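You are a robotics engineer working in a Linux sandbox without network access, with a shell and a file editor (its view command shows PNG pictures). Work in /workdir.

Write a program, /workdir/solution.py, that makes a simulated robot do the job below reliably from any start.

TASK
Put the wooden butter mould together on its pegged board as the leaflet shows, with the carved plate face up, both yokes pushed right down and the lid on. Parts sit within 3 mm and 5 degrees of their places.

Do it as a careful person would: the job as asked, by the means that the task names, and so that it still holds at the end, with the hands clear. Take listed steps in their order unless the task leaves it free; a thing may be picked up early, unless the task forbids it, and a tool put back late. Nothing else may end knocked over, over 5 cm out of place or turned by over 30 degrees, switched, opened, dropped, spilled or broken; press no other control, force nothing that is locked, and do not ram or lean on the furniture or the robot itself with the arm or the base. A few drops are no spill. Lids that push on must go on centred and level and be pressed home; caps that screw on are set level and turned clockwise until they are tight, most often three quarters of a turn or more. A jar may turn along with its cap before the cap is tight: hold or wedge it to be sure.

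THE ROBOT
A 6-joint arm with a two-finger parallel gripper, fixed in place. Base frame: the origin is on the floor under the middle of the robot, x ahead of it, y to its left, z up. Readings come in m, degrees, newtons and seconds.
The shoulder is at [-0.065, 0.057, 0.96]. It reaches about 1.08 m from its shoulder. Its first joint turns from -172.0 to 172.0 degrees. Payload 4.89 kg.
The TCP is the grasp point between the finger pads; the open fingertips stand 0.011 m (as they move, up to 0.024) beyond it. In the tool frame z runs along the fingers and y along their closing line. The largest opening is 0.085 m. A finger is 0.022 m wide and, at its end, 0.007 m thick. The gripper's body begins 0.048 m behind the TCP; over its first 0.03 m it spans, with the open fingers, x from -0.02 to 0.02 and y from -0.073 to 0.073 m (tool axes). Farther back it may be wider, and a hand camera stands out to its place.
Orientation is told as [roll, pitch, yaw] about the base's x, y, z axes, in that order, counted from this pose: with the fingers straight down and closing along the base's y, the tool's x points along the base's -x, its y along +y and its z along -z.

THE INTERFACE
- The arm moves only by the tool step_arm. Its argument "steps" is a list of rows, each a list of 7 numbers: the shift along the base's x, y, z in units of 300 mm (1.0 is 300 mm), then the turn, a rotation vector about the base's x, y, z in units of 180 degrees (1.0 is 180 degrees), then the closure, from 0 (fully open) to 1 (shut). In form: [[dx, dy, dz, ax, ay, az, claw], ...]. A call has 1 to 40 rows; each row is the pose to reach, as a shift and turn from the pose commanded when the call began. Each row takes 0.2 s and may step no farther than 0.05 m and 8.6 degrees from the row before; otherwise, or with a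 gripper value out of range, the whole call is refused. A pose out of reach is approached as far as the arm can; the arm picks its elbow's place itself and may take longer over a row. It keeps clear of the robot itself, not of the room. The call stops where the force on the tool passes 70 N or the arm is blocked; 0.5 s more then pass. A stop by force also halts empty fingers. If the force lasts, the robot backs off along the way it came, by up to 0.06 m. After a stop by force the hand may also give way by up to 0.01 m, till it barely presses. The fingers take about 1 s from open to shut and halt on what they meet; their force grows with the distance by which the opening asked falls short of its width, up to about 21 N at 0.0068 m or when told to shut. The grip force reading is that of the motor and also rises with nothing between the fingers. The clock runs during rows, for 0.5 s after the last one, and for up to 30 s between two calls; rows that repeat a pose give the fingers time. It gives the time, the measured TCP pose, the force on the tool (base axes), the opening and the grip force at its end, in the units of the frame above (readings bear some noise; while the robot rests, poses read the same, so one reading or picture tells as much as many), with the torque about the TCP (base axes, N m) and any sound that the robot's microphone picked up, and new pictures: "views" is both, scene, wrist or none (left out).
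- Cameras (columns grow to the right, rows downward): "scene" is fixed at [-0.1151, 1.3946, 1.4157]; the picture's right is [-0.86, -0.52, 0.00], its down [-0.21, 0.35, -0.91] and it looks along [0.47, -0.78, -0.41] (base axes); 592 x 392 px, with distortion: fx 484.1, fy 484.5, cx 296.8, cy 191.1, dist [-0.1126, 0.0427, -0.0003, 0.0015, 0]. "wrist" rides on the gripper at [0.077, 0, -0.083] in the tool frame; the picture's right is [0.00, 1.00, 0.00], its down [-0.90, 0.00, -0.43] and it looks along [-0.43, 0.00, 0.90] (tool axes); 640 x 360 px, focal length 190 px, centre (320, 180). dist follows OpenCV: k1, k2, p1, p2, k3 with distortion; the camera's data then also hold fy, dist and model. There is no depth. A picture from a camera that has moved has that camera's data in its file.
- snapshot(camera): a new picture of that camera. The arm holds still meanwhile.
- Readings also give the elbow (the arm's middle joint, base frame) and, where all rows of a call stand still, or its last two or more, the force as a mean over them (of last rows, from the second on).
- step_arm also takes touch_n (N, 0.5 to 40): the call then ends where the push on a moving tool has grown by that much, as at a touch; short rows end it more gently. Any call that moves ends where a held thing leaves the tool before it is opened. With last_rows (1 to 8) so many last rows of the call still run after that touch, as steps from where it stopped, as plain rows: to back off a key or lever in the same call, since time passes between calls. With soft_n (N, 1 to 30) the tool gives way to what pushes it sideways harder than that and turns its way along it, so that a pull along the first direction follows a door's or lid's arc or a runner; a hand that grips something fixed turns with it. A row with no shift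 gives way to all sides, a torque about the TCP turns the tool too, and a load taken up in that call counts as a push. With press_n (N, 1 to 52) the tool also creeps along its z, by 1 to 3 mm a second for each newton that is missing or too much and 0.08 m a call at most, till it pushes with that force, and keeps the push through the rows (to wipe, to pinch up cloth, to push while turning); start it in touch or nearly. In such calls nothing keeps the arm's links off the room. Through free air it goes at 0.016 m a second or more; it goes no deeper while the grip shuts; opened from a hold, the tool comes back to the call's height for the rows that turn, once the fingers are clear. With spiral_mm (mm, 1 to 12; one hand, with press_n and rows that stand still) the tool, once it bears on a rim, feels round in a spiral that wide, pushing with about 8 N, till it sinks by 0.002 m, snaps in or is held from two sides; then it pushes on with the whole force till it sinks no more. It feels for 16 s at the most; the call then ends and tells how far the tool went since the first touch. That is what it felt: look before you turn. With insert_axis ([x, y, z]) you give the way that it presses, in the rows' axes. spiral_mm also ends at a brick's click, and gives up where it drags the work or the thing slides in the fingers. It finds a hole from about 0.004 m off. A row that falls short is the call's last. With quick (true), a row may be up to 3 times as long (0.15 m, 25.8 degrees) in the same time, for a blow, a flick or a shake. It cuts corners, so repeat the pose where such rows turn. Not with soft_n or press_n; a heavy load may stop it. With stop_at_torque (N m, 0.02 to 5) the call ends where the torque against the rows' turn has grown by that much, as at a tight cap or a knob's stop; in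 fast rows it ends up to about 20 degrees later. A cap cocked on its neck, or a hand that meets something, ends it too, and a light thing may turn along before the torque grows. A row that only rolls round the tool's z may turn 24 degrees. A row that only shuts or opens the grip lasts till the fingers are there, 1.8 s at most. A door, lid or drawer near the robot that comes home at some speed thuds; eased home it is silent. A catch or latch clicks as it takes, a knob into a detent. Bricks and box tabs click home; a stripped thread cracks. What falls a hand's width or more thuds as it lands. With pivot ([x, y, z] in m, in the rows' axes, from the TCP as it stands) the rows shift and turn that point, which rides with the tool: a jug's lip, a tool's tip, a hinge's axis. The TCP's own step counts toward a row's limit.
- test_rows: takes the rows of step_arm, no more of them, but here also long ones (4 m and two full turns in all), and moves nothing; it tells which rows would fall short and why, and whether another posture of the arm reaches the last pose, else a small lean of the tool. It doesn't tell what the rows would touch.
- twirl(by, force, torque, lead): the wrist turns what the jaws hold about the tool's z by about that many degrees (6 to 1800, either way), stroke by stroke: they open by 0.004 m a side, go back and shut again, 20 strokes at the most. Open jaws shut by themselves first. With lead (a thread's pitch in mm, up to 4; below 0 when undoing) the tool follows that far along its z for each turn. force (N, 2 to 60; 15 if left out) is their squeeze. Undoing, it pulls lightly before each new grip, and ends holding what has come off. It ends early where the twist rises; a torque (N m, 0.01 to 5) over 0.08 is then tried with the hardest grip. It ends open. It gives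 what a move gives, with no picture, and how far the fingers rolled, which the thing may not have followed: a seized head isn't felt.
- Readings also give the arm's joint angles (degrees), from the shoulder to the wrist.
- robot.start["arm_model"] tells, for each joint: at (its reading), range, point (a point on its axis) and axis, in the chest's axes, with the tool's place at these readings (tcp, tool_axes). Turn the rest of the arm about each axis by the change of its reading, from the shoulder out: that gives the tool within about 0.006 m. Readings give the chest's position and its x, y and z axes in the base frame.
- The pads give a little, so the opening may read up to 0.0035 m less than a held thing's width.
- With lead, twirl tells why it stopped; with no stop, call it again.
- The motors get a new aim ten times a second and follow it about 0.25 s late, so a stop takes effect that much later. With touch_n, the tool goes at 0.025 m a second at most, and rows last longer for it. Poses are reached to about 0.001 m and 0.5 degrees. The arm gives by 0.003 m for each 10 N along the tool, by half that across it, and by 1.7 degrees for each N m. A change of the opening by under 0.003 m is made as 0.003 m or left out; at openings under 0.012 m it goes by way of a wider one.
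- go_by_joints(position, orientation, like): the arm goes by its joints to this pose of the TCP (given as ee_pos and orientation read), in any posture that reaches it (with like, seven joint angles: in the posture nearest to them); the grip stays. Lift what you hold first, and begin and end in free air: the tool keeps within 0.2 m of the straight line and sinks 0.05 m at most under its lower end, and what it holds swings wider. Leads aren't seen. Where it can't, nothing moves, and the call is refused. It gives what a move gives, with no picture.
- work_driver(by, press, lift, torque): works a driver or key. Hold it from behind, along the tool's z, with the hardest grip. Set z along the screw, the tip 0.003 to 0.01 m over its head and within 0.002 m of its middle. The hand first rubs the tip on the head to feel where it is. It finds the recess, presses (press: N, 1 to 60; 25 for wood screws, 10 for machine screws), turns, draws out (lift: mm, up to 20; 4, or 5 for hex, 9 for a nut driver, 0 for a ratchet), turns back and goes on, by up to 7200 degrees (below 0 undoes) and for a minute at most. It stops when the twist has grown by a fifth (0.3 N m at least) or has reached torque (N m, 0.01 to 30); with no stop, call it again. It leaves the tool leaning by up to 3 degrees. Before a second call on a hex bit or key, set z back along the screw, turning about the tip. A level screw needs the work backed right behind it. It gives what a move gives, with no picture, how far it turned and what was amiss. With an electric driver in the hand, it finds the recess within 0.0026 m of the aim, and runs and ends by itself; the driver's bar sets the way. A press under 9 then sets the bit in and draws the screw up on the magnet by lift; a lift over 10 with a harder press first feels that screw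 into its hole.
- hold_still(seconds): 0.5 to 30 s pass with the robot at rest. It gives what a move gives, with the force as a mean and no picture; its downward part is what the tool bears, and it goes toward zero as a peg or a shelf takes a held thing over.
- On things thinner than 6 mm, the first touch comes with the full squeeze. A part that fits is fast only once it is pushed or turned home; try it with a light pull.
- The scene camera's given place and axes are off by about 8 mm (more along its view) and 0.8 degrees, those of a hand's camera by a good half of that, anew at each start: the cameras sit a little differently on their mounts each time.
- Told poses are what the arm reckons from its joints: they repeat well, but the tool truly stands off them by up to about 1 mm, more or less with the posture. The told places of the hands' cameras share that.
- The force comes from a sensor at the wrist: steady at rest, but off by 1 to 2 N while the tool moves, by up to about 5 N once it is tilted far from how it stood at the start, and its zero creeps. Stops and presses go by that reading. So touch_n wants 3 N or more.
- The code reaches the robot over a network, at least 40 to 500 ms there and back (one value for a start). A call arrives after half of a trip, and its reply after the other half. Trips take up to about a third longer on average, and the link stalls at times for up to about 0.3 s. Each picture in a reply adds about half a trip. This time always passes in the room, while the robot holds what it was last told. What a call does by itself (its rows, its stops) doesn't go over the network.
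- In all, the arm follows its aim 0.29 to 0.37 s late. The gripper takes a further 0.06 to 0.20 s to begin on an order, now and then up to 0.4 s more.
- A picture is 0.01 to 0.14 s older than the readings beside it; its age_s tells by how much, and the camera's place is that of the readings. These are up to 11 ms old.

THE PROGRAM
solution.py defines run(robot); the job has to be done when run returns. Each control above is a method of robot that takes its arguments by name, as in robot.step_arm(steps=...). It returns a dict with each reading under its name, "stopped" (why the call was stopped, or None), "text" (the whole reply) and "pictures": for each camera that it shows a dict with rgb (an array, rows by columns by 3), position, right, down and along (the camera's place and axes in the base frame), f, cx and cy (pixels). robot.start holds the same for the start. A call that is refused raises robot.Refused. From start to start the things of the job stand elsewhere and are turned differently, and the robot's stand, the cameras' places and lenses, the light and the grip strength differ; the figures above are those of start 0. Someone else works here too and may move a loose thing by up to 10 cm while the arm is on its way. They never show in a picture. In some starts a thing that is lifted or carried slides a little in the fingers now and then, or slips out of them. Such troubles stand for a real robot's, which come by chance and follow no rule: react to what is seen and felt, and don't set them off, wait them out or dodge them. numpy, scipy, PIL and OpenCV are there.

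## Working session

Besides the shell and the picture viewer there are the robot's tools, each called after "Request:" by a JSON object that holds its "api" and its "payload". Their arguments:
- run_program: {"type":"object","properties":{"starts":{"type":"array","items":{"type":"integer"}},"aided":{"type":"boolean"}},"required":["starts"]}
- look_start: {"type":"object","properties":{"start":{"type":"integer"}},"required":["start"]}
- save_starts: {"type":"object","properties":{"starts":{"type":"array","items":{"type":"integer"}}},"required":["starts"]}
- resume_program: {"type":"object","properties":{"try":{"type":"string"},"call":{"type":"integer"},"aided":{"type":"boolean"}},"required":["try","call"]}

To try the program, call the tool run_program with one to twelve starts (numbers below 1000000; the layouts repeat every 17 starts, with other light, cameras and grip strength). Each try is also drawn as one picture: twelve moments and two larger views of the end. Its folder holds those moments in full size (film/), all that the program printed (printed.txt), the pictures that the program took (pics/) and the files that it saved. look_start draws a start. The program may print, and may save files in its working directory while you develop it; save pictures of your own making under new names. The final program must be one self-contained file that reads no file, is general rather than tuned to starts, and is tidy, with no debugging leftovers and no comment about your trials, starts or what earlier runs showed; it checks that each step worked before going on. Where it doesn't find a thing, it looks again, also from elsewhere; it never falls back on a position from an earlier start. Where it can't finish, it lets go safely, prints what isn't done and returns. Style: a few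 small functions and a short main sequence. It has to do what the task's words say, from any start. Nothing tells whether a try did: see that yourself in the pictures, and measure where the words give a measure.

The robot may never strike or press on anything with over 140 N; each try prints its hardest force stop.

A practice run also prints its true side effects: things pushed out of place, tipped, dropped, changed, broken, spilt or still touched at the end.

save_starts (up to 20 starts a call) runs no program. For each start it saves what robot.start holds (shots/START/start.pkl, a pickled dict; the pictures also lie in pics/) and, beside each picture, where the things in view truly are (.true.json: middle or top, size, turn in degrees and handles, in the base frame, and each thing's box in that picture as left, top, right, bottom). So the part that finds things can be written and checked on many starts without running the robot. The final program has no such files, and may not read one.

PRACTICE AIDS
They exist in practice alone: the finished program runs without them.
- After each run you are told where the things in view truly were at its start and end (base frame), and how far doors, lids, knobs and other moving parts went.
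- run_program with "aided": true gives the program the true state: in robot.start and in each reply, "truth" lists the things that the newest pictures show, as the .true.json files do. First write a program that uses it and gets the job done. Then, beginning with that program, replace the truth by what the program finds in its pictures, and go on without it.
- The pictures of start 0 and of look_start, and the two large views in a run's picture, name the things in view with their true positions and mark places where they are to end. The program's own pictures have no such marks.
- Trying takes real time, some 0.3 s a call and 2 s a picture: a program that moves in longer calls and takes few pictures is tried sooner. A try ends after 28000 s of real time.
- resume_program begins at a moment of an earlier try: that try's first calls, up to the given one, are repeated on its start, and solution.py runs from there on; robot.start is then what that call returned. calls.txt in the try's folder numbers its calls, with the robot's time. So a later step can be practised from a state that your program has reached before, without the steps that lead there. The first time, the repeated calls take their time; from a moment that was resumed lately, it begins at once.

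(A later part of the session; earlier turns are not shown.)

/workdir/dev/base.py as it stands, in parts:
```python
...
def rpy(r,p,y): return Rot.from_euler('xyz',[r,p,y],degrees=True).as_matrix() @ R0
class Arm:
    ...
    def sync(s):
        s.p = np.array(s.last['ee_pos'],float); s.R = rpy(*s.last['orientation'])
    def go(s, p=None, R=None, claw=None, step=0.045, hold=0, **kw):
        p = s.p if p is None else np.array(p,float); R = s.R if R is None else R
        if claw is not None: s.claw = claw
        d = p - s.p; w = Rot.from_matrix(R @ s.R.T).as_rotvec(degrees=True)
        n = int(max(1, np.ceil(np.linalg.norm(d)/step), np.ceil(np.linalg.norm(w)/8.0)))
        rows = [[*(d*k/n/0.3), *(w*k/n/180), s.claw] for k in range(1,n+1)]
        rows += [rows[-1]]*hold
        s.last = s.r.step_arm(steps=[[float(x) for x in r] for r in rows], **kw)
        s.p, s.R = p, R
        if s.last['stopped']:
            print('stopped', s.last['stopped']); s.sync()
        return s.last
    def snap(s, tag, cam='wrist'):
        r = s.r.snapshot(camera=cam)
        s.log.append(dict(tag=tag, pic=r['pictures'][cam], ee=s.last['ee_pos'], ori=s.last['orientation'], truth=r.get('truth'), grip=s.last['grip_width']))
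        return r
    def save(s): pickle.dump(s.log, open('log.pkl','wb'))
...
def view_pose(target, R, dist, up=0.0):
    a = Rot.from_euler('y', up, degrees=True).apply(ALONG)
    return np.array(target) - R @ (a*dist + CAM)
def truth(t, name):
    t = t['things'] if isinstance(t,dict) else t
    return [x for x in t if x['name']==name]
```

Request:
{"api": "run_program", "payload": {"starts": [12], "aided": true}}

```text
start 12: the program ran to its end; ended at 19 s after 14 calls; force stops 0; side effects: none; picture: runs/003_start12/film.png
truly, at the start (base frame, m): mould board middle [0.622, 0.156, 0.755], turned -6.0 degrees; carved plate middle [0.868, -0.099, 0.748], turned -26.0 degrees; long mould side middle [0.716, 0.455, 0.786], turned -88.0 degrees; short mould end middle [0.713, 0.029, 0.781], turned -78.0 degrees; locking yoke middle [0.613, 0.504, 0.759], turned 88.0 degrees; long mould side middle [0.774, 0.457, 0.786], turned 92.0 degrees; short mould end middle [0.725, -0.028, 0.781], turned -78.0 degrees; locking yoke middle [0.581, 0.314, 0.759], turned -114.0 degrees; mould lid middle [0.452, -0.028, 0.765], turned -58.0 degrees; long draining holder middle [0.745, 0.456, 0.751], turned -88.0 degrees; short draining holder middle [0.719, 0.001, 0.751], turned -78.0 degrees; butter mould leaflet middle [0.971, 0.257, 0.873], turned -93.0 degrees
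truly, at the end (base frame, m): mould board middle [0.622, 0.156, 0.755], turned -6.0 degrees; carved plate middle [0.868, -0.099, 0.748], turned -26.0 degrees; long mould side middle [0.716, 0.455, 0.786], turned -88.0 degrees; short mould end middle [0.713, 0.029, 0.781], turned -78.0 degrees; locking yoke middle [0.613, 0.504, 0.759], turned 88.0 degrees; long mould side middle [0.774, 0.457, 0.786], turned 92.0 degrees; short mould end middle [0.725, -0.028, 0.781], turned -78.0 degrees; locking yoke middle [0.581, 0.314, 0.759], turned -114.0 degrees; mould lid middle [0.452, -0.028, 0.765], turned -58.0 degrees; butter mould leaflet middle [0.971, 0.257, 0.873], turned -93.0 degrees; long draining holder middle [0.745, 0.456, 0.751], turned -88.0 degrees; short draining holder middle [0.719, 0.001, 0.751], turned -78.0 degrees
t_top_z': [0.74, 0.756]}, {'name': 'long mould side', 'centre': [0.716, 0.455, 0.786], 'size': [0.226, 0.012, 0.072], 'yaw': -88.0, 'tilt': 0, 'foot_top_z': [0.75, 0.822]}, {'name': 'short mould end', 'centre': [0.713, 0.029, 0.781], 'size': [0.012, 0.065, 0.062], 'yaw': -78.0, 'tilt': 0, 'foot_top_z': [0.75, 0.812]}, {'name': 'locking yoke', 'centre': [0.613, 0.504, 0.759], 'size': [0.014, 0.108, 0.038], 'yaw': 88.0, 'tilt': 0, 'foot_top_z': [0.74, 0.778]}, {'name': 'long mould side', 'centre': [0.774, 0.457, 0.786], 'size': [0.226, 0.012, 0.072], 'yaw': 92.0, 'tilt': 0, 'foot_top_z': [0.75, 0.822]}, {'name': 'short mould end', 'centre': [0.725, -0.028, 0.781], 'size': [0.012, 0.065, 0.062], 'yaw': -78.0, 'tilt': 0, 'foot_top_z': [0.75, 0.812]}, {'name': 'locking yoke', 'centre': [0.581, 0.314, 0.759], 'size': [0.014, 0.108, 0.038], 'yaw': -114.0, 'tilt': 0, 'foot_top_z': [0.74, 0.778]}, {'name': 'mould lid', 'centre': [0.452, -0.028, 0.765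], 'size': [0.148, 0.08, 0.05], 'yaw': -58.0, 'tilt': 0, 'foot_top_z': [0.74, 0.79]}, {'name': 'long draining holder', 'centre': [0.745, 0.456, 0.751], 'size': [0.25, 0.1, 0.022], 'yaw': -88.0, 'tilt': 0, 'foot_top_z': [0.74, 0.762]}, {'name': 'short draining holder', 'centre': [0.719, 0.001, 0.751], 'size': [0.1, 0.09, 0.022], 'yaw': -78.0, 'tilt': 0, 'foot_top_z': [0.74, 0.762]}, {'name': 'butter mould leaflet', 'centre': [0.971, 0.257, 0.873], 'size': [0.42, 0.193, 0.265], 'yaw': -93.0, 'tilt': 0, 'foot_top_z': [0.74, 1.005]}]
[0.90915653 0.26024108 1.04925584] [0.9094, 0.26, 1.0497] [0.1, -20.0, -3.0]
[0.99513908 0.38591333 1.02099752] [0.9544, 0.3273, 1.0341] [0.2, -20.1, -3.0]
[0.98833541 0.25609149 1.02099752] [0.9476, 0.1972, 1.0341] [0.1, -20.0, -3.1]
[0.98153173 0.12626965 1.02099752] [0.9408, 0.0686, 1.034] [0.2, -20.0, -3.1]
[0.92460985 0.1292528  0.92599752] [0.8848, 0.0708, 0.9389] [0.1, -20.0, -3.1]
[0.93141352 0.25907464 0.92599752] [0.8916, 0.2007, 0.9384] [0.1, -20.0, -3.0]
[0.9382172  0.38889648 0.92599752] [0.8978, 0.3308, 0.9387] [0.1, -20.0, -3.0]
time_s: 18.8
ee_pos: [0.8978, 0.3308, 0.9387]
orientation: [0.1, -20.0, -3.0]
ft_force: [-1.2, -1.3, 0.4]
mean force: [-0.88, -0.68, 0.73]
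moment: [0.17, -0.14, 0.07]
grip_width: 0.0851
grasp_force: 0.0
joint angles: [14.6, 52.7, 0.0, 49.8, 121.6, 95.8, 16.6]
elbow: [0.3849, 0.0919, 1.2179]
joints allow a turn about the tool's z of: [150.0, -190.0]
chest position: [0.0002, -0.0, 0.96]
chest axes: [[1.0, 0.0001, 0.0], [-0.0001, 1.0, 0.0], [0.0, 0.0, 1.0]]
```

```bash
cd /workdir; ls runs/003_start12 runs/003_start12/pics; cat runs/003_start12/calls.txt | cut -c1-250 | head -20; python3 -c "
import cv2,numpy as np,pickle
L=pickle.load(open('runs/003_start12/log.pkl','rb'))
ims=[l['pic']['rgb'][:,:,::-1] for l in L]
ims=[cv2.resize(np.ascontiguousarray(i[::-1,::-1][60:,100:540]),None,fx=2,fy=2,interpolation=cv2.INTER_CUBIC) for i in ims]
cv2.imwrite('m0.png',np.vstack([np.hstack([ims[1],ims[2]]),np.hstack([ims[6],ims[5]])]))
"
```

```text
runs/003_start12:
calls.txt
film
film.png
log.pkl
pics
printed.txt
solution.py

runs/003_start12/pics:
000_scene.json
000_scene.png
000_wrist.json
000_wrist.png
002_wrist.json
002_wrist.png
005_wrist.json
005_wrist.png
007_wrist.json
007_wrist.png
010_wrist.json
010_wrist.png
012_wrist.json
012_wrist.png
015_wrist.json
015_wrist.png
017_wrist.json
017_wrist.png
1 2.8 s step_arm
2 3.1 s snapshot
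3 5.1 s step_arm
4 5.4 s snapshot
5 8.4 s step_arm
6 8.8 s snapshot
7 10.8 s step_arm
8 11.1 s snapshot
9 14.1 s step_arm
10 14.4 s snapshot
11 16.4 s step_arm
12 16.7 s snapshot
13 18.8 s step_arm
14 19.0 s snapshot
```

View /workdir/m0.png

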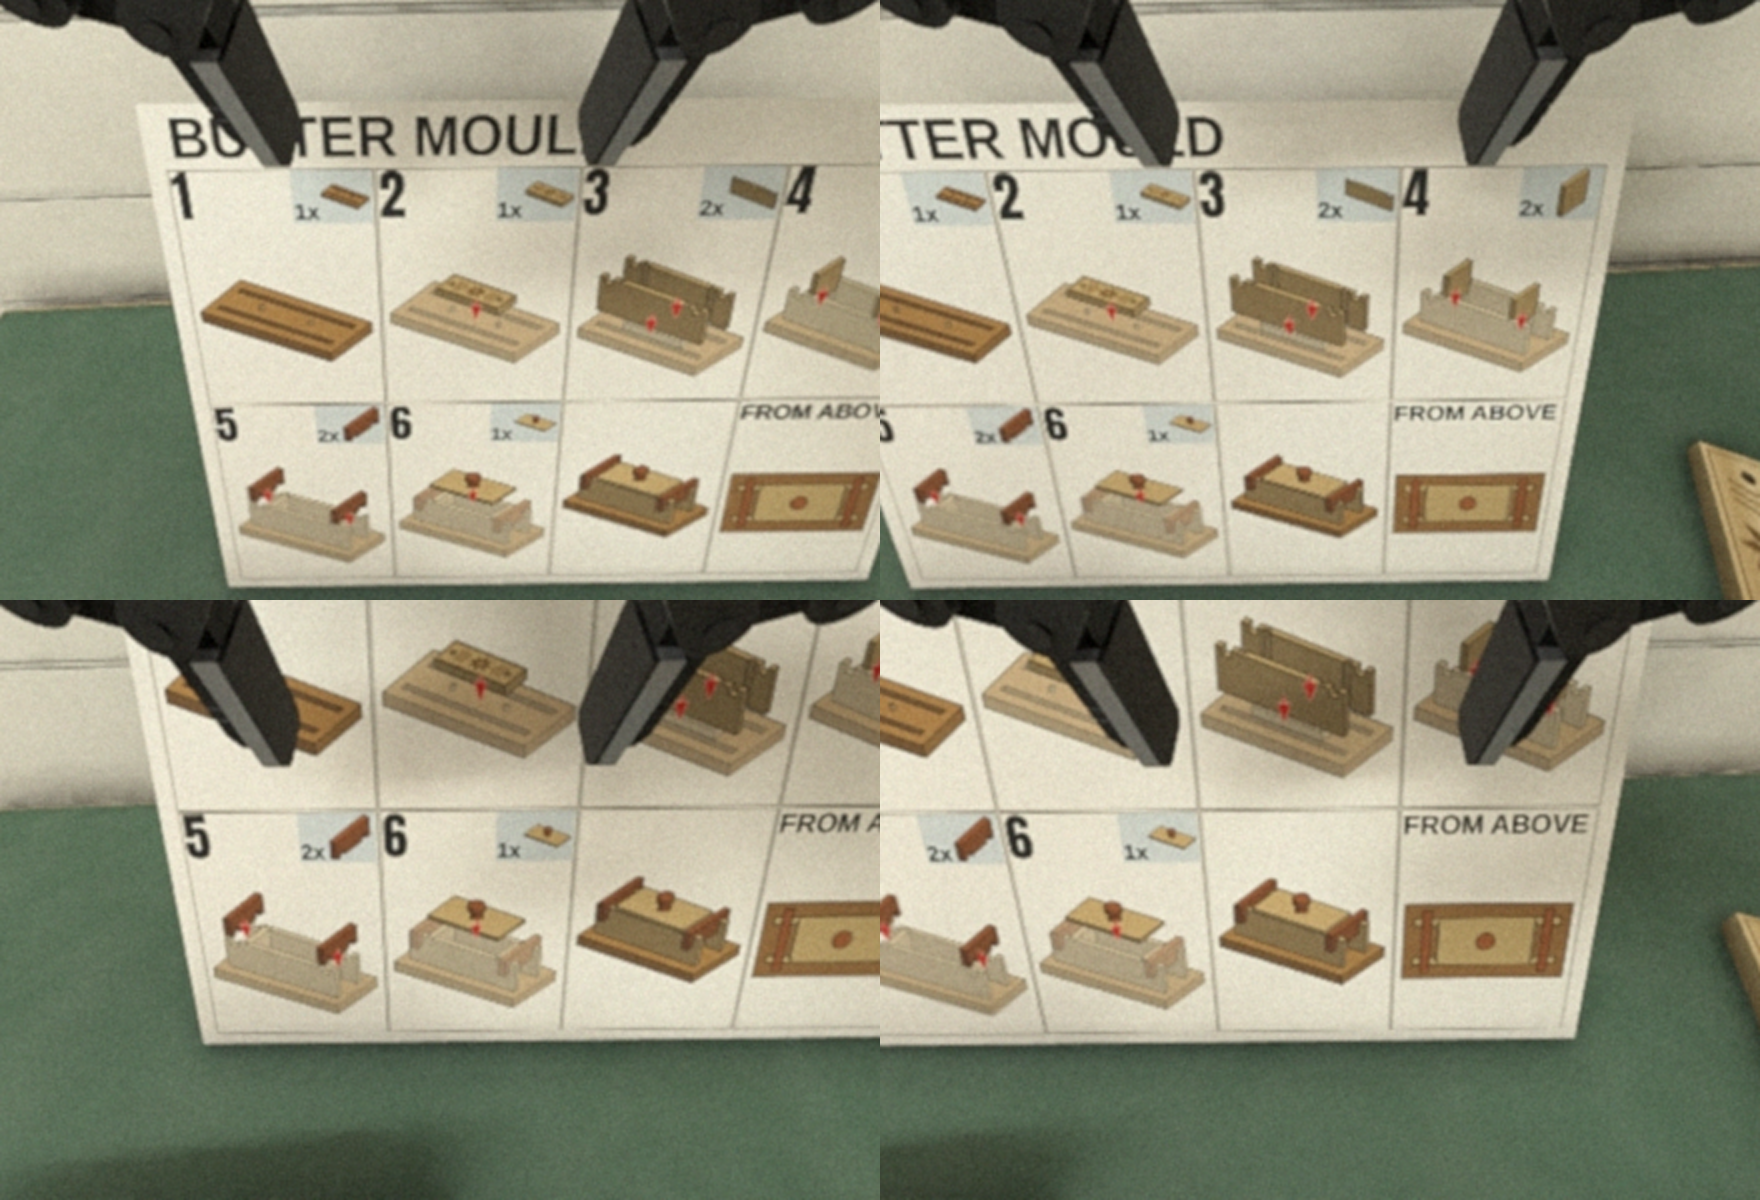

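```bash
cd /workdir; python3 - <<'EOF'
s=open('dev/base.py').read()
s=s.replace("""            print('stopped', s.last['stopped']); s.sync()
""","""            print('stopped', s.last['stopped']); s.sync()
        elif np.linalg.norm(np.array(s.last['ee_pos'])-p)>0.006:
            print('SHORT', p, s.last['text']); s.sync()
""")
open('dev/base.py','w').write(s)
EOF
cat dev/base.py > solution.py; cat >> solution.py <<'EOF'
def run(robot):
    a = Arm(robot)
    T = robot.start['truth']
    for name in ['mould board','long draining holder','locking yoke','short draining holder','mould lid','carved plate']:
        o = truth(T,name)[0]
        c = np.array(o['centre']); top = o['foot_top_z'][1]
        if 'holder' in name: top=0.822
        y0 = (o['yaw']+45)%90-45
        offs = [(0,0)]
        if name in('mould board','long draining holder'): offs=[(-0.08,0),(0.08,0)]
        for dy in (-90,0,90):
            for ox,oy in offs:
                t = c + Rot.from_euler('z',o['yaw'],degrees=True).apply([ox,oy,0]); t[2]=top
                for pitch,dist in ((0,0.15),(-25,0.15)):
                    R = rpy(0,pitch,y0+dy)
                    p = view_pose(t,R,dist,8)
                    p[2]=max(p[2],0.85)
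                    a.go([a.p[0],a.p[1],max(a.p[2],0.88)])
                    a.go([p[0],p[1],max(p[2],0.88)],R)
                    a.go(p,R,hold=2)
                    a.snap(name)
    a.save()
EOF
```

```text
(no output)
```

Request:
{"api": "run_program", "payload": {"starts": [5], "aided": true}}

```text
start 5: the program ran to its end; ended at 221 s after 192 calls; force stops 0; side effects: none; picture: runs/004_start5/film.png
truly, at the start (base frame, m): mould board middle [0.67, 0.144, 0.755], turned 4.0 degrees; carved plate middle [0.639, -0.298, 0.748], turned -166.0 degrees; long mould side middle [0.765, 0.396, 0.786], turned -80.0 degrees; short mould end middle [0.745, -0.04, 0.781], turned -92.0 degrees; locking yoke middle [0.629, 0.517, 0.759], turned 100.0 degrees; long mould side middle [0.822, 0.406, 0.786], turned 100.0 degrees; short mould end middle [0.743, -0.098, 0.781], turned -92.0 degrees; locking yoke middle [0.614, 0.334, 0.759], turned 78.0 degrees; mould lid middle [0.582, -0.102, 0.765], turned -9.0 degrees; short draining holder middle [0.744, -0.069, 0.751], turned -92.0 degrees; long draining holder middle [0.793, 0.401, 0.751], turned -80.0 degrees
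truly, at the end (base frame, m): mould board middle [0.67, 0.144, 0.755], turned 4.0 degrees; carved plate middle [0.639, -0.298, 0.748], turned -166.0 degrees; long mould side middle [0.765, 0.396, 0.786], turned -80.0 degrees; short mould end middle [0.745, -0.04, 0.781], turned -92.0 degrees; locking yoke middle [0.629, 0.517, 0.759], turned 100.0 degrees; long mould side middle [0.822, 0.406, 0.786], turned 100.0 degrees; short mould end middle [0.743, -0.098, 0.781], turned -92.0 degrees; locking yoke middle [0.614, 0.334, 0.759], turned 78.0 degrees; mould lid middle [0.582, -0.102, 0.765], turned -9.0 degrees; short draining holder middle [0.744, -0.069, 0.751], turned -92.0 degrees
ion: [0.0, -0.0, 0.96]
chest axes: [[1.0, 0.0, 0.0], [0.0, 1.0, 0.0], [0.0, 0.0, 1.0]]
SHORT [ 0.57701765 -0.13345732  0.88      ] time_s: 167.1
ee_pos: [0.6872, -0.0883, 0.8871]
orientation: [-10.3, -17.6, 150.4]
ft_force: [0.6, -0.3, -0.5]
moment: [0.03, 0.06, 0.02]
grip_width: 0.0851
grasp_force: 0.1
joint angles: [-24.8, 32.5, 0.0, 84.2, 100.0, 78.3, -175.3]
elbow: [0.2701, -0.0891, 1.3189]
out of reach, approached as far as the arm can: row 8 (row 8: joint 6 at its end (1 is at the shoulder); short by 0.004 m and 3.0 degrees)
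joints allow a turn about the tool's z of: [350.0, 0.0]
chest position: [0.0, -0.0, 0.96]
chest axes: [[1.0, 0.0, 0.0], [0.0, 1.0, 0.0], [0.0, 0.0, 1.0]]
SHORT [ 0.57701765 -0.13345732  0.85005091] time_s: 168.0
ee_pos: [0.6871, -0.0877, 0.8861]
orientation: [-10.3, -17.6, 150.3]
ft_force: [1.4, -0.1, -0.4]
moment: [0.0, 0.18, 0.07]
grip_width: 0.0851
grasp_force: 0.1
joint angles: [-24.8, 32.5, 0.0, 84.3, 100.1, 78.2, -175.2]
elbow: [0.2701, -0.0891, 1.3189]
out of reach, approached as far as the arm can: row 1 (row 1: joint 6 at its end (1 is at the shoulder); short by 0.008 m and 7.0 degrees)
joints allow a turn about the tool's z of: [350.0, 0.0]
chest position: [0.0, -0.0, 0.96]
chest axes: [[1.0, 0.0, 0.0], [0.0, 1.0, 0.0], [0.0, 0.0, 1.0]]
SHORT [ 0.58145455 -0.10544385  0.88      ] time_s: 169.9
ee_pos: [0.6869, -0.0866, 0.8863]
orientation: [-9.6, -17.5, 150.6]
ft_force: [1.0, -0.9, -1.0]
moment: [0.13, 0.12, 0.01]
grip_width: 0.0851
grasp_force: 0.1
joint angles: [-24.4, 32.5, 0.0, 84.2, 100.0, 79.0, -175.1]
elbow: [0.2709, -0.0879, 1.3182]
out of reach, approached as far as the arm can: row 1 (row 1: joint 6 at its end (1 is at the shoulder); short by 0.007 m and 7.0 degrees)
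joints allow a turn about the tool's z of: [350.0, 0.0]
chest position: [0.0, -0.0, 0.96]
chest axes: [[1.0, 0.0, 0.0], [0.0, 1.0, 0.0], [0.0, 0.0, 1.0]]
SHORT [ 0.58145455 -0.10544385  0.85788476] time_s: 170.8
ee_pos: [0.6863, -0.0854, 0.8863]
orientation: [-9.2, -17.1, 151.0]
ft_force: [0.5, -0.8, -0.4]
moment: [0.09, 0.04, 0.02]
grip_width: 0.0851
grasp_force: 0.0
joint angles: [-24.2, 32.3, 0.0, 84.4, 100.4, 79.4, -175.3]
elbow: [0.2701, -0.0871, 1.3191]
out of reach, approached as far as the arm can: row 1 (row 1: joint 6 at its end (1 is at the shoulder); short by 0.007 m and 7.0 degrees)
joints allow a turn about the tool's z of: [350.0, 0.0]
chest position: [0.0, -0.0, 0.96]
chest axes: [[1.0, 0.0, 0.0], [0.0, 1.0, 0.0], [0.0, 0.0, 1.0]]
```

```bash
cd /workdir; cat > dev/mont.py <<'EOF'
import cv2,numpy as np,pickle,sys
def mont(ims,cols):
    h=max(i.shape[0] for i in ims);w=max(i.shape[1] for i in ims)
    ims=[cv2.copyMakeBorder(i,0,h-i.shape[0],0,w-i.shape[1],cv2.BORDER_CONSTANT) for i in ims]
    while len(ims)%cols: ims.append(np.zeros_like(ims[0]))
    return np.vstack([np.hstack(ims[r:r+cols]) for r in range(0,len(ims),cols)])
if __name__=='__main__':
    L=pickle.load(open(sys.argv[1]+'/log.pkl','rb'))
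    idx=[int(x) for x in sys.argv[2].split(',')]; sc=float(sys.argv[3]); cols=int(sys.argv[4])
    x0,y0,x1,y1=[int(x) for x in sys.argv[5].split(',')] if len(sys.argv)>5 else (0,0,640,360)
    ims=[]
    for i in idx:
        im=cv2.resize(np.ascontiguousarray(L[i]['pic']['rgb'][y0:y1,x0:x1,::-1]),None,fx=sc,fy=sc,interpolation=cv2.INTER_CUBIC)
        cv2.putText(im,str(i),(5,20),0,0.7,(0,255,255),2); ims.append(im)
    cv2.imwrite('m0.png',mont(ims,cols))
EOF
python3 dev/mont.py runs/004_start5 0,1,2,3,4,5,6,7,8 1.3 3 110,0,530,280
```

```text
(no output)
```

View /workdir/m0.png

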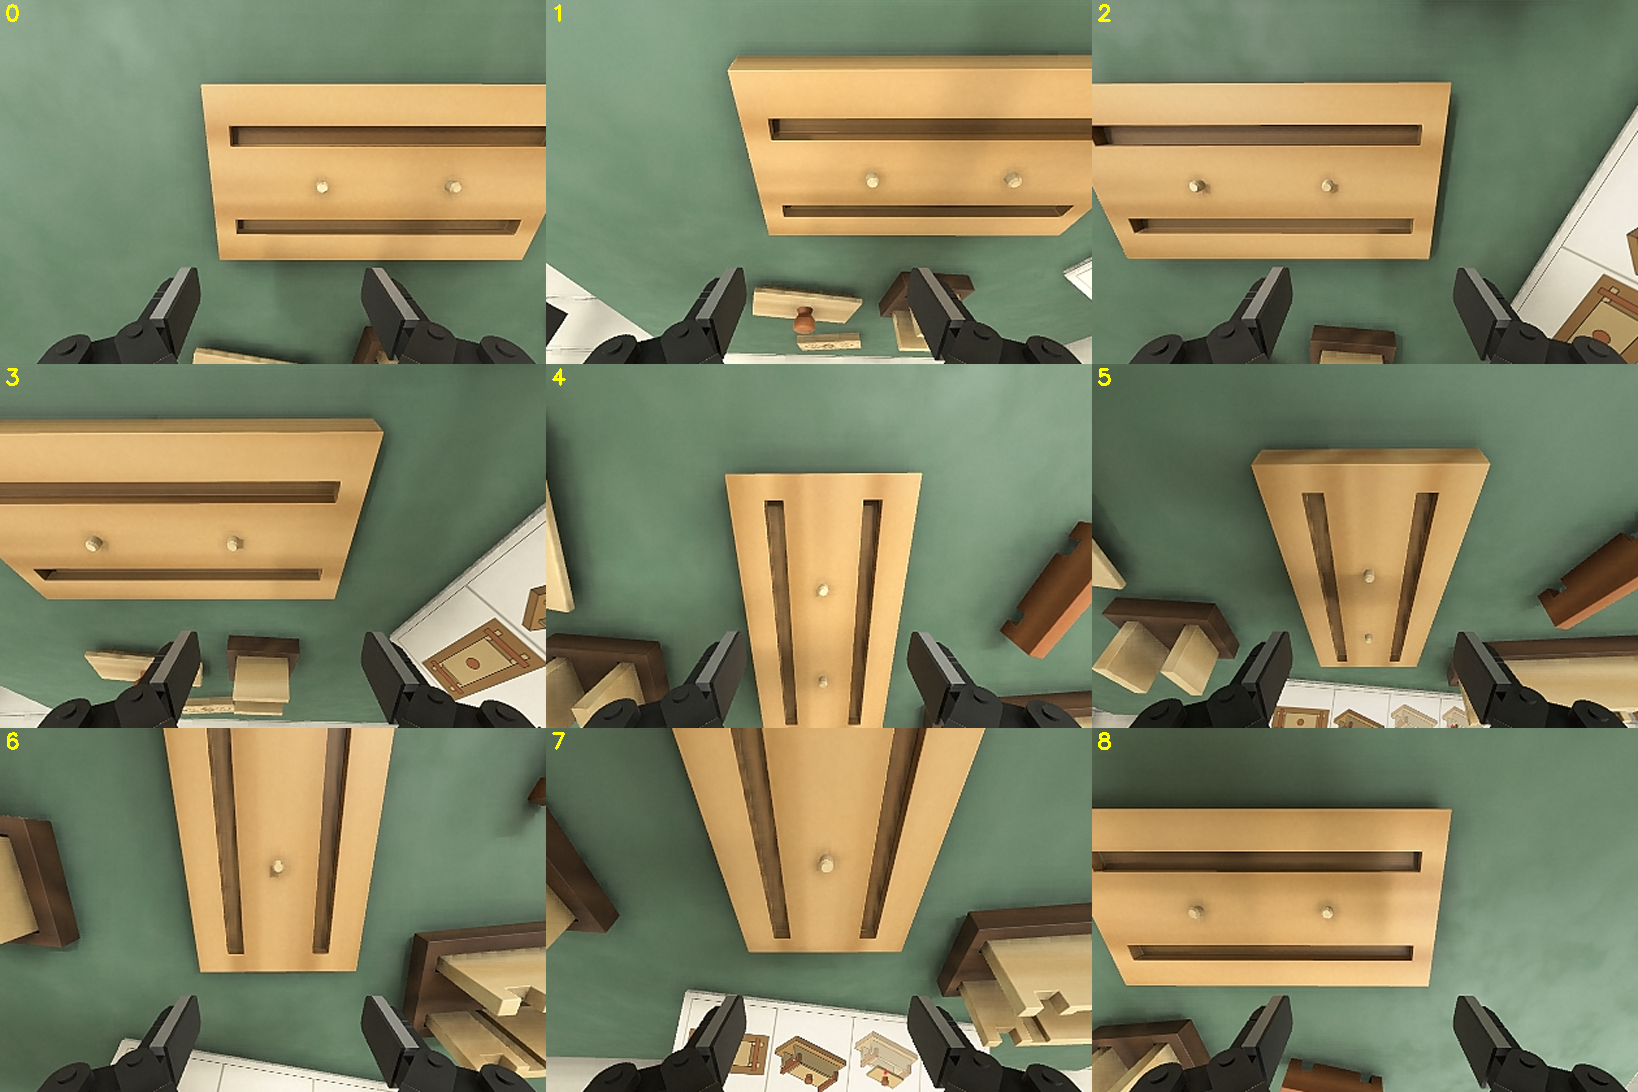

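```bash
cd /workdir; python3 dev/mont.py runs/004_start5 12,13,16,17,18,19 1.8 2 90,0,550,260; cp m0.png m1.png;  python3 dev/mont.py runs/004_start5 24,25,27,29,30,31,33,35,38,41,42,43 2 4 210,50,430,250
```

```text
(no output)
```

View /workdir/m1.png

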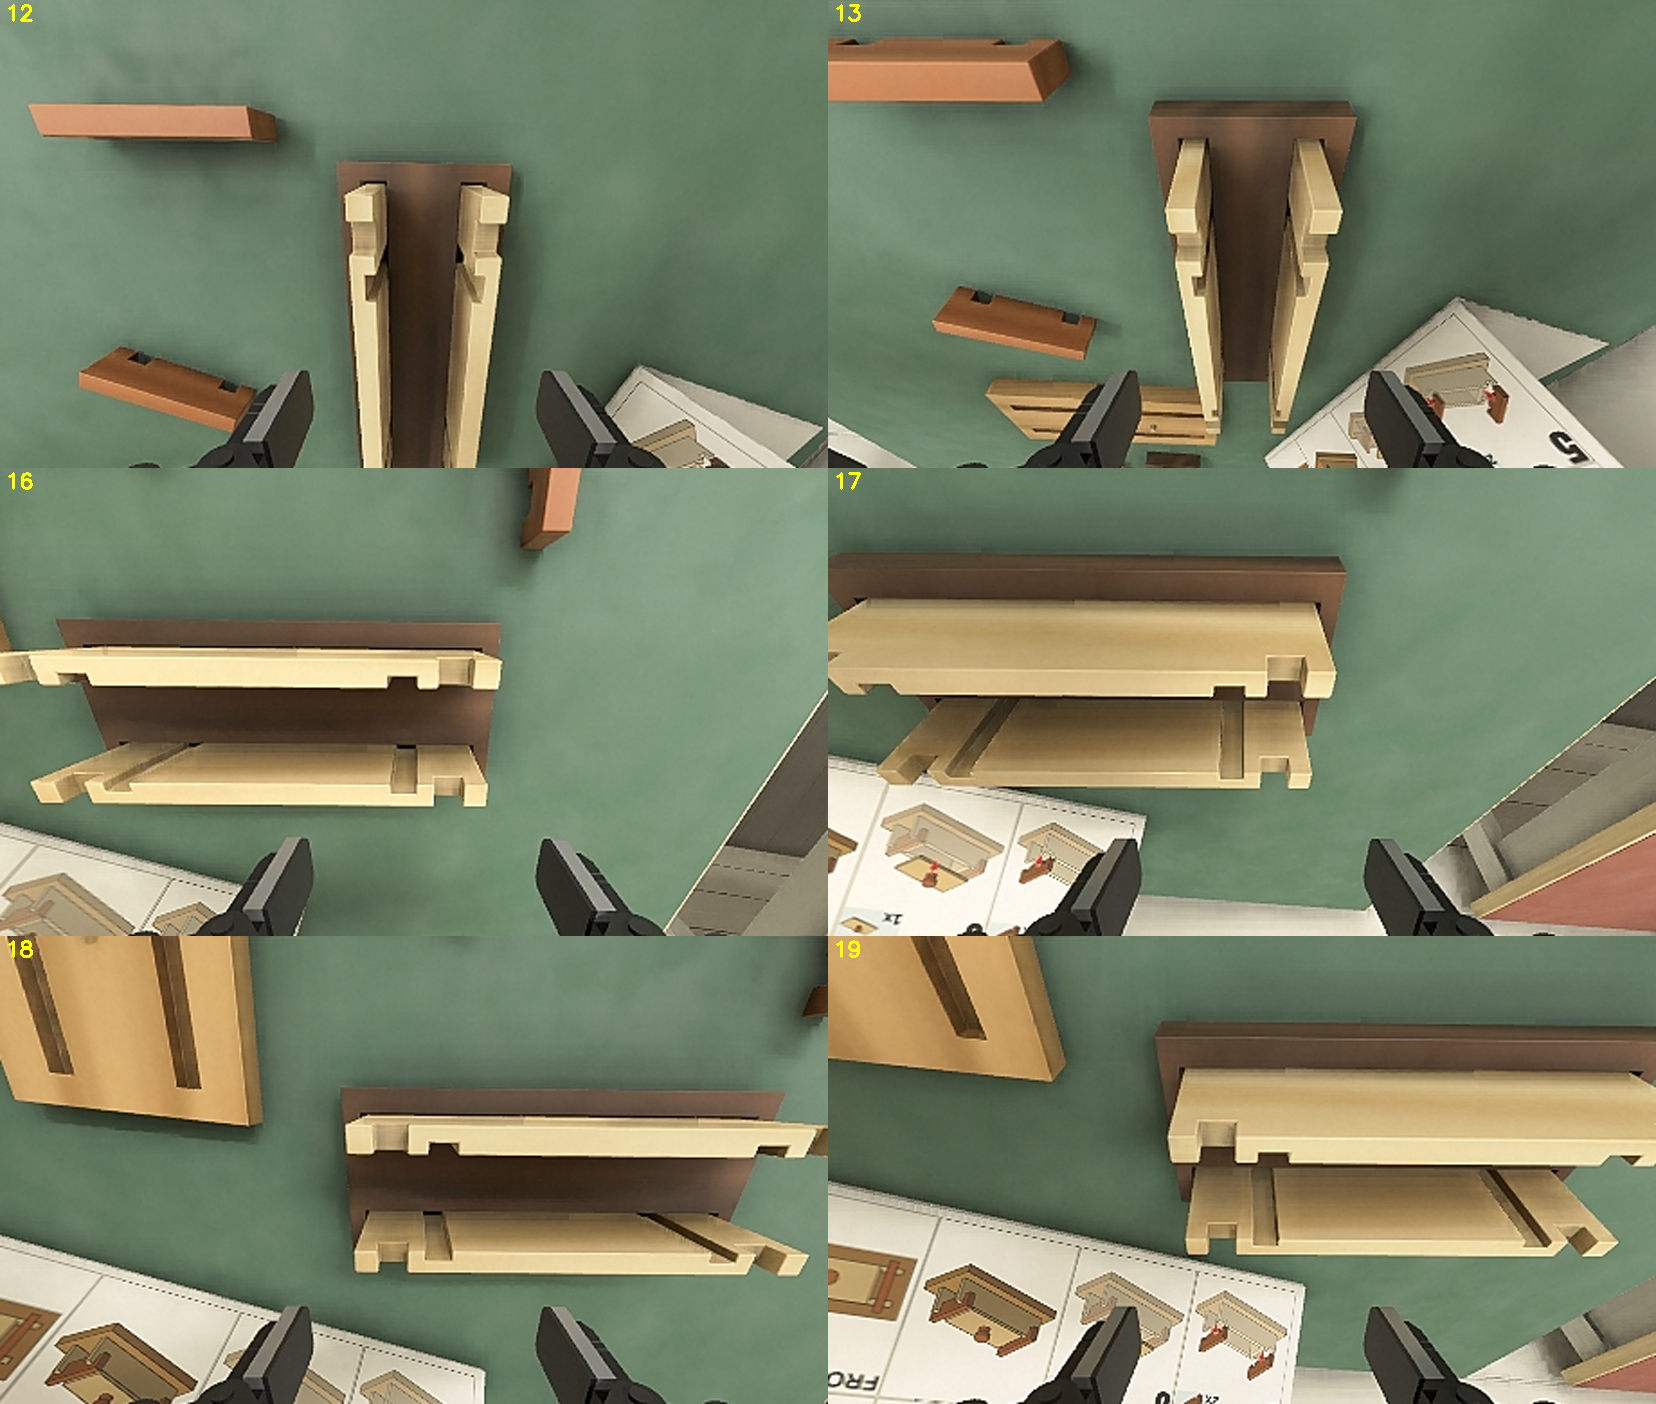

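View /workdir/m0.png

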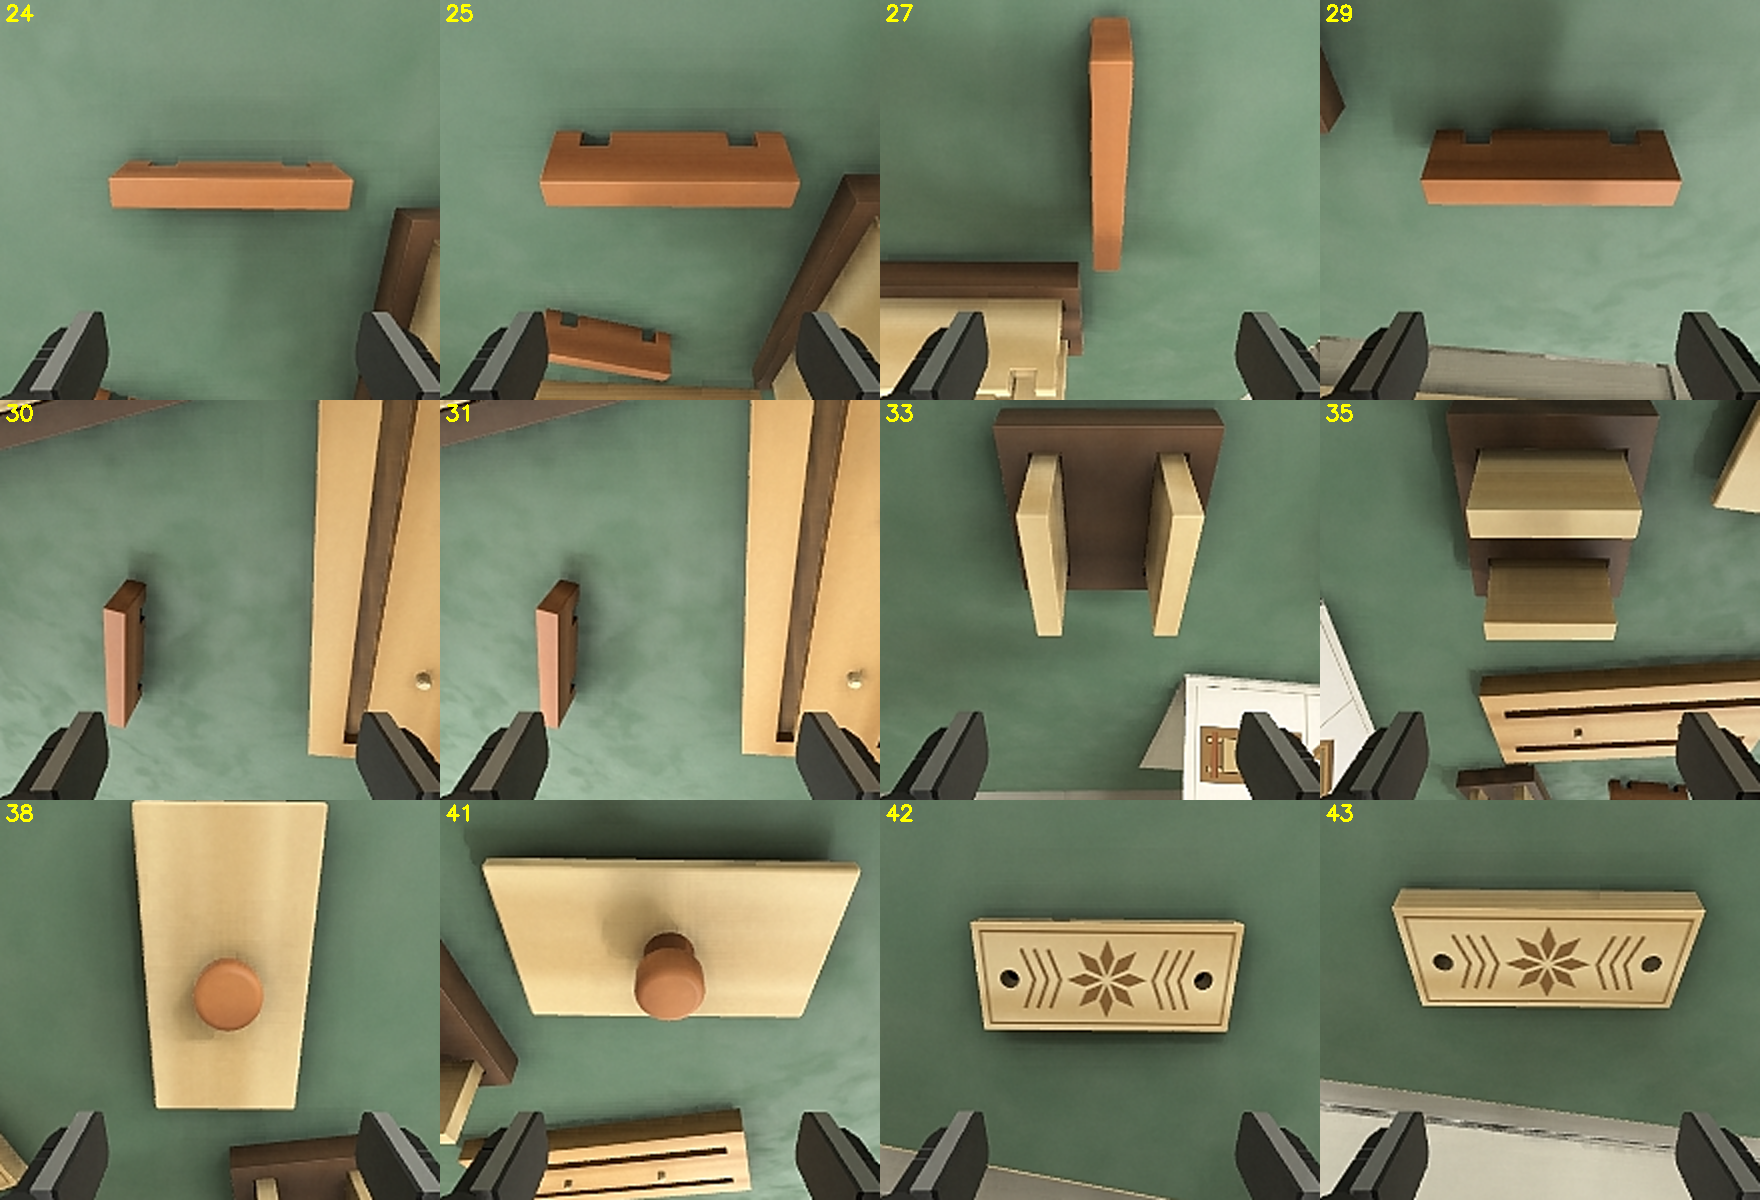

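```bash
cd /workdir; cat > dev/meas.py <<'EOF'
import numpy as np, cv2, pickle
from scipy.spatial.transform import Rotation as Rot
from scipy.optimize import least_squares
from scipy.ndimage import map_coordinates
def T(R=np.eye(3),p=(0,0,0)):
    M=np.eye(4);M[:3,:3]=R;M[:3,3]=p;return M
def X(v): return T(Rot.from_rotvec(v[3:6]).as_matrix(),v[:3])
def flat(x,y,z,yaw): return T(Rot.from_euler('z',yaw,degrees=True).as_matrix(),(x,y,z))
def ap(M,P): return P@M[:3,:3].T+M[:3,3]
def campose(p):
    R=np.array([p['right'],p['down'],p['along']]).T
    return T(Rot.from_matrix(R).as_matrix(),p['position'])
def cells(add,cut):
    B=np.array(list(add)+list(cut),float)
    g=[np.unique(B[:,2*a:2*a+2]) for a in range(3)]
    c=np.stack(np.meshgrid(*[(x[1:]+x[:-1])/2 for x in g],indexing='ij'),-1)
    ins=lambda b:((c>b[0::2])&(c<b[1::2])).all(-1)
    occ=np.zeros(c.shape[:3],bool)
    for b in B[:len(add)]: occ|=ins(b)
    for b in B[len(add):]: occ&=~ins(b)
    return g,occ
def topo(add,cut,sp=2.5):
    g,occ=cells(add,cut); o=np.pad(occ,1).astype(int); S=[]
    for a in range(3):
        b,c=(a+1)%3,(a+2)%3
        q=o.transpose(a,b,c)[1:-1]
        n=q[:,:-1,:-1]+q[:,1:,:-1]+q[:,:-1,1:]+q[:,1:,1:]
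        for i,j,k in zip(*np.nonzero(n%2==1)):
            L=g[a][i+1]-g[a][i]; m=max(1,int(L/sp))
            if L<1.5: continue
            for t in (np.arange(m)+.5)/m: S.append((a,i,j,k,t,n[i,j,k]))
    return S
def points(add,cut,S):
    g,occ=cells(add,cut);S=np.array(S);P=np.zeros((len(S),3));D=np.zeros((len(S),3))
    for a in range(3):
        m=S[:,0]==a;i,j,k=S[m,1:4].astype(int).T;t=S[m,4]
        P[m,a]=g[a][i]*(1-t)+g[a][i+1]*t;P[m,(a+1)%3]=g[(a+1)%3][j];P[m,(a+2)%3]=g[(a+2)%3][k];D[m,a]=1
    I=np.array(np.nonzero(occ))
    lo=np.stack([g[a][I[a]] for a in range(3)],1);hi=np.stack([g[a][I[a]+1] for a in range(3)],1)
    return P/1e3,D,lo/1e3,hi/1e3
def hidden(P,eye,lo,hi):
    d=eye-P; L=np.linalg.norm(d,axis=1,keepdims=True); d=d/L; d[np.abs(d)<1e-9]=1e-9
    a=(lo[None]-P[:,None])/d[:,None];b=(hi[None]-P[:,None])/d[:,None]
    t0=np.minimum(a,b).max(2);t1=np.maximum(a,b).min(2)
    return ((t1>np.maximum(t0,0)+2e-4)).any(1)
def proj(C,P,K):
    q=ap(np.linalg.inv(C),P); return q[:,:2]/q[:,2:]*K[0]+K[1:3],q[:,2]
def sample(img,uv):
    return cv2.remap(img,uv[...,0].astype(np.float32),uv[...,1].astype(np.float32),cv2.INTER_CUBIC,borderMode=cv2.BORDER_REPLICATE)
def find_edges(img,uv,n,rng):
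    s=np.arange(-rng-1,rng+1.01,0.25);t=np.stack([-n[:,1],n[:,0]],1)
    pr=sum(sample(img,uv[:,None]+s[None,:,None]*n[:,None]+k*t[:,None]) for k in(-1,0,1))/3
    g=np.linalg.norm(pr[:,4:]-pr[:,:-4],axis=2); s=s[2:-2]
    pk=(g[:,1:-1]>=g[:,2:])&(g[:,1:-1]>g[:,:-2])
    sc=g[:,1:-1]*pk*np.exp(-.5*(s[1:-1]/rng/0.7)**2)
    i=sc.argmax(1)+1;r=np.arange(len(i))
    a,b,c=g[r,i-1],g[r,i],g[r,i+1]
    off=s[i]+0.25*np.clip(0.5*(a-c)/(a-2*b+c-1e-9),-1,1)
    return off,b*(sc.max(1)>0)
def gripmask(rgb):
    m=(cv2.GaussianBlur(rgb,(0,0),1).max(2)<255)
    m=np.zeros(rgb.shape[:2],np.uint8)
    cv2.fillPoly(m,[np.array([[0,360],[120,262],[190,240],[235,198],[272,198],[272,290],[380,290],[380,198],[415,198],[460,240],[530,262],[640,360]])],1)
    return m>0
def bundle(views,build,p0,free,iters=(6,4,2.5,1.5,1.5),verbose=True,prior={}):
    """build(p)-> list of (add,cut,pose); p dict"""
    p=dict(p0); keys=list(free)
    S=[topo(a,c) for a,c,_ in build(p)]
    def cam(p,v,i): return campose(v)@X([p[k] for k in('tx','ty','tz','rx','ry','rz')]),np.array([p['f'],p['cx'],p['cy']])
    def world(p):
        G=[(points(a,c,s),M) for (a,c,M),s in zip(build(p),S)]
        return np.vstack([ap(M,g[0]) for g,M in G]),np.vstack([g[1]@M[:3,:3].T for g,M in G]),G
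    for rng in iters:
        P,D,G=world(p);obs=[]
        for i,v in enumerate(views):
            C,K=cam(p,v,i);uv,z=proj(C,P,K);ok=(z>.03)&(uv[:,0]>4)&(uv[:,0]<635)&(uv[:,1]>4)&(uv[:,1]<355)
            for g,M in G:
                Mi=np.linalg.inv(M);ok&=~hidden(ap(Mi,P),ap(Mi,C[:3,3]),g[2],g[3])
            idx=np.nonzero(ok)[0];idx=idx[~gripmask(v['rgb'])[uv[idx,1].astype(int),uv[idx,0].astype(int)]]
            if len(idx)==0: continue
            t=proj(C,P[idx]+D[idx]*1e-3,K)[0]-uv[idx];t/=np.linalg.norm(t,axis=1,keepdims=True);n=np.stack([-t[:,1],t[:,0]],1)
            off,st=find_edges(cv2.GaussianBlur(v['rgb'].astype(np.float32),(0,0),.6),uv[idx],n,rng)
            k=st>8
            obs.append((i,idx[k],(uv[idx]+off[:,None]*n)[k],n[k],np.minimum(st[k]/40,1)))
        def res(x):
            q=dict(p);q.update(zip(keys,x));P=world(q)[0];r=[]
            for i,idx,tg,n,w in obs:
                C,K=cam(q,views[i],i);r.append(((proj(C,P[idx],K)[0]-tg)*n).sum(1)*w)
            return np.concatenate(r)
        o=least_squares(res,[p[k] for k in keys],loss='cauchy',f_scale=rng/5,x_scale='jac',max_nfev=15)
        p.update(zip(keys,o.x))
    if verbose: print('n',len(o.fun),'med',np.median(np.abs(o.fun)).round(3),{k:round(float(p[k]),5) for k in keys})
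    return p,obs
def overlay(v,build,p,sc=3):
    C=campose(v)@X([p[k] for k in('tx','ty','tz','rx','ry','rz')]);K=np.array([p['f'],p['cx'],p['cy']])
    G=[(points(a,c,topo(a,c,1.5)),M) for a,c,M in build(p)]
    P=np.vstack([ap(M,g[0]) for g,M in G]);uv,z=proj(C,P,K);ok=z>.03
    for g,M in G:
        Mi=np.linalg.inv(M);ok&=~hidden(ap(Mi,P),ap(Mi,C[:3,3]),g[2],g[3])
    im=cv2.resize(np.ascontiguousarray(v['rgb'][:,:,::-1]),None,fx=sc,fy=sc,interpolation=cv2.INTER_CUBIC)
    u=(uv[ok]+.5)*sc-.5
    for a in u: cv2.circle(im,(int(round(a[0])),int(round(a[1]))),1,(255,0,0),-1)
    lo=np.maximum(u.min(0)-20,0).astype(int);hi=(u.max(0)+20).astype(int)
    return im[lo[1]:hi[1],lo[0]:hi[0]]
def rectify(v,p,M,ext,res=0.25,axes=(0,1,2),level=0):
    C=campose(v)@X([p[k] for k in('tx','ty','tz','rx','ry','rz')]);K=np.array([p['f'],p['cx'],p['cy']])
    a,b=np.meshgrid(np.arange(ext[0],ext[1],res),np.arange(ext[3],ext[2],-res))
    P=np.zeros(a.shape+(3,));P[...,axes[0]]=a;P[...,axes[1]]=b;P[...,axes[2]]=level
    uv,_=proj(C,ap(M,P.reshape(-1,3)/1e3),K)
    return np.ascontiguousarray(sample(v['rgb'],uv.reshape(a.shape+(2,)))[:,:,::-1])
CAL=dict(tx=0,ty=0,tz=0,rx=0,ry=0,rz=0,f=189.5,cx=319.5,cy=179.5)
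EOF
cat > dev/m1.py <<'EOF'
import sys;sys.path.insert(0,'dev')
from meas import *
from mont import mont
L=pickle.load(open('runs/004_start5/log.pkl','rb'))
V=[l['pic'] for l in L[:12]]
def board(p):
    return [([(-p['L'],p['L'],-p['W'],p['W'],0,p['H'])],[(-p['sl'],p['sl'],s*p['sy']-p['sw'],s*p['sy']+p['sw'],p['sz'],40) for s in(-1,1)],flat(p['x'],p['y'],p['z'],p['yaw']))]
p=dict(CAL,x=.67,y=.144,z=.74,yaw=4,L=130,W=65,H=22,sl=114,sy=34,sw=6.7,sz=10)
p,_=bundle(V,board,p,['x','y','yaw','tx','ty','tz','rx','ry','rz'],iters=(10,8,6,4))
p,_=bundle(V,board,p,['x','y','yaw','tx','ty','tz','rx','ry','rz','H','sl','sy','sw'],iters=(4,3,2))
p,_=bundle(V,board,p,['x','y','z','yaw','tx','ty','tz','rx','ry','rz','H','sl','sy','sw','sz','L','W'],iters=(2,1.5))
pickle.dump(p,open('dev/cal5.pkl','wb'))
q,_=bundle(V,board,p,['x','y','z','yaw','tx','ty','tz','rx','ry','rz','H','sl','sy','sw','sz','L','W','f','cx','cy'],iters=(2,1.5))
cv2.imwrite('m0.png',mont([overlay(V[i],board,p,2.5) for i in (1,3,5,8)],2))
EOF
time python3 dev/m1.py
```

```text
n 10345 med 0.184 {'x': 0.67041, 'y': 0.14354, 'yaw': 4.27343, 'tx': -0.00421, 'ty': 0.00338, 'tz': -0.01042, 'rx': -0.00353, 'ry': -0.0009, 'rz': -0.00386}
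n 10308 med 0.164 {'x': 0.67041, 'y': 0.14354, 'yaw': 4.27548, 'tx': -0.00421, 'ty': 0.00357, 'tz': -0.01057, 'rx': -0.00318, 'ry': -0.00087, 'rz': -0.0038, 'H': 22.18163, 'sl': 113.96699, 'sy': 34.02526, 'sw': 6.68796}
n 10151 med 0.15 {'x': 0.6704, 'y': 0.14355, 'z': 0.74053, 'yaw': 4.27215, 'tx': -0.00418, 'ty': 0.00356, 'tz': -0.0103, 'rx': -0.00295, 'ry': -0.00104, 'rz': -0.00376, 'H': 21.60368, 'sl': 113.86567, 'sy': 34.00607, 'sw': 6.67418, 'sz': 8.03595, 'L': 129.93528, 'W': 64.87161}
n 10151 med 0.149 {'x': 0.6704, 'y': 0.14354, 'z': 0.74061, 'yaw': 4.27482, 'tx': -0.0041, 'ty': 0.00355, 'tz': -0.0116, 'rx': -0.00893, 'ry': -0.00086, 'rz': -0.00379, 'H': 21.36752, 'sl': 113.86724, 'sy': 33.99776, 'sw': 6.67144, 'sz': 7.82048, 'L': 129.92754, 'W': 64.85207, 'f': 190.76334, 'cx': 319.62593, 'cy': 180.7512}
real	0m8.224s
user	0m10.664s
sys	0m0.388s
```

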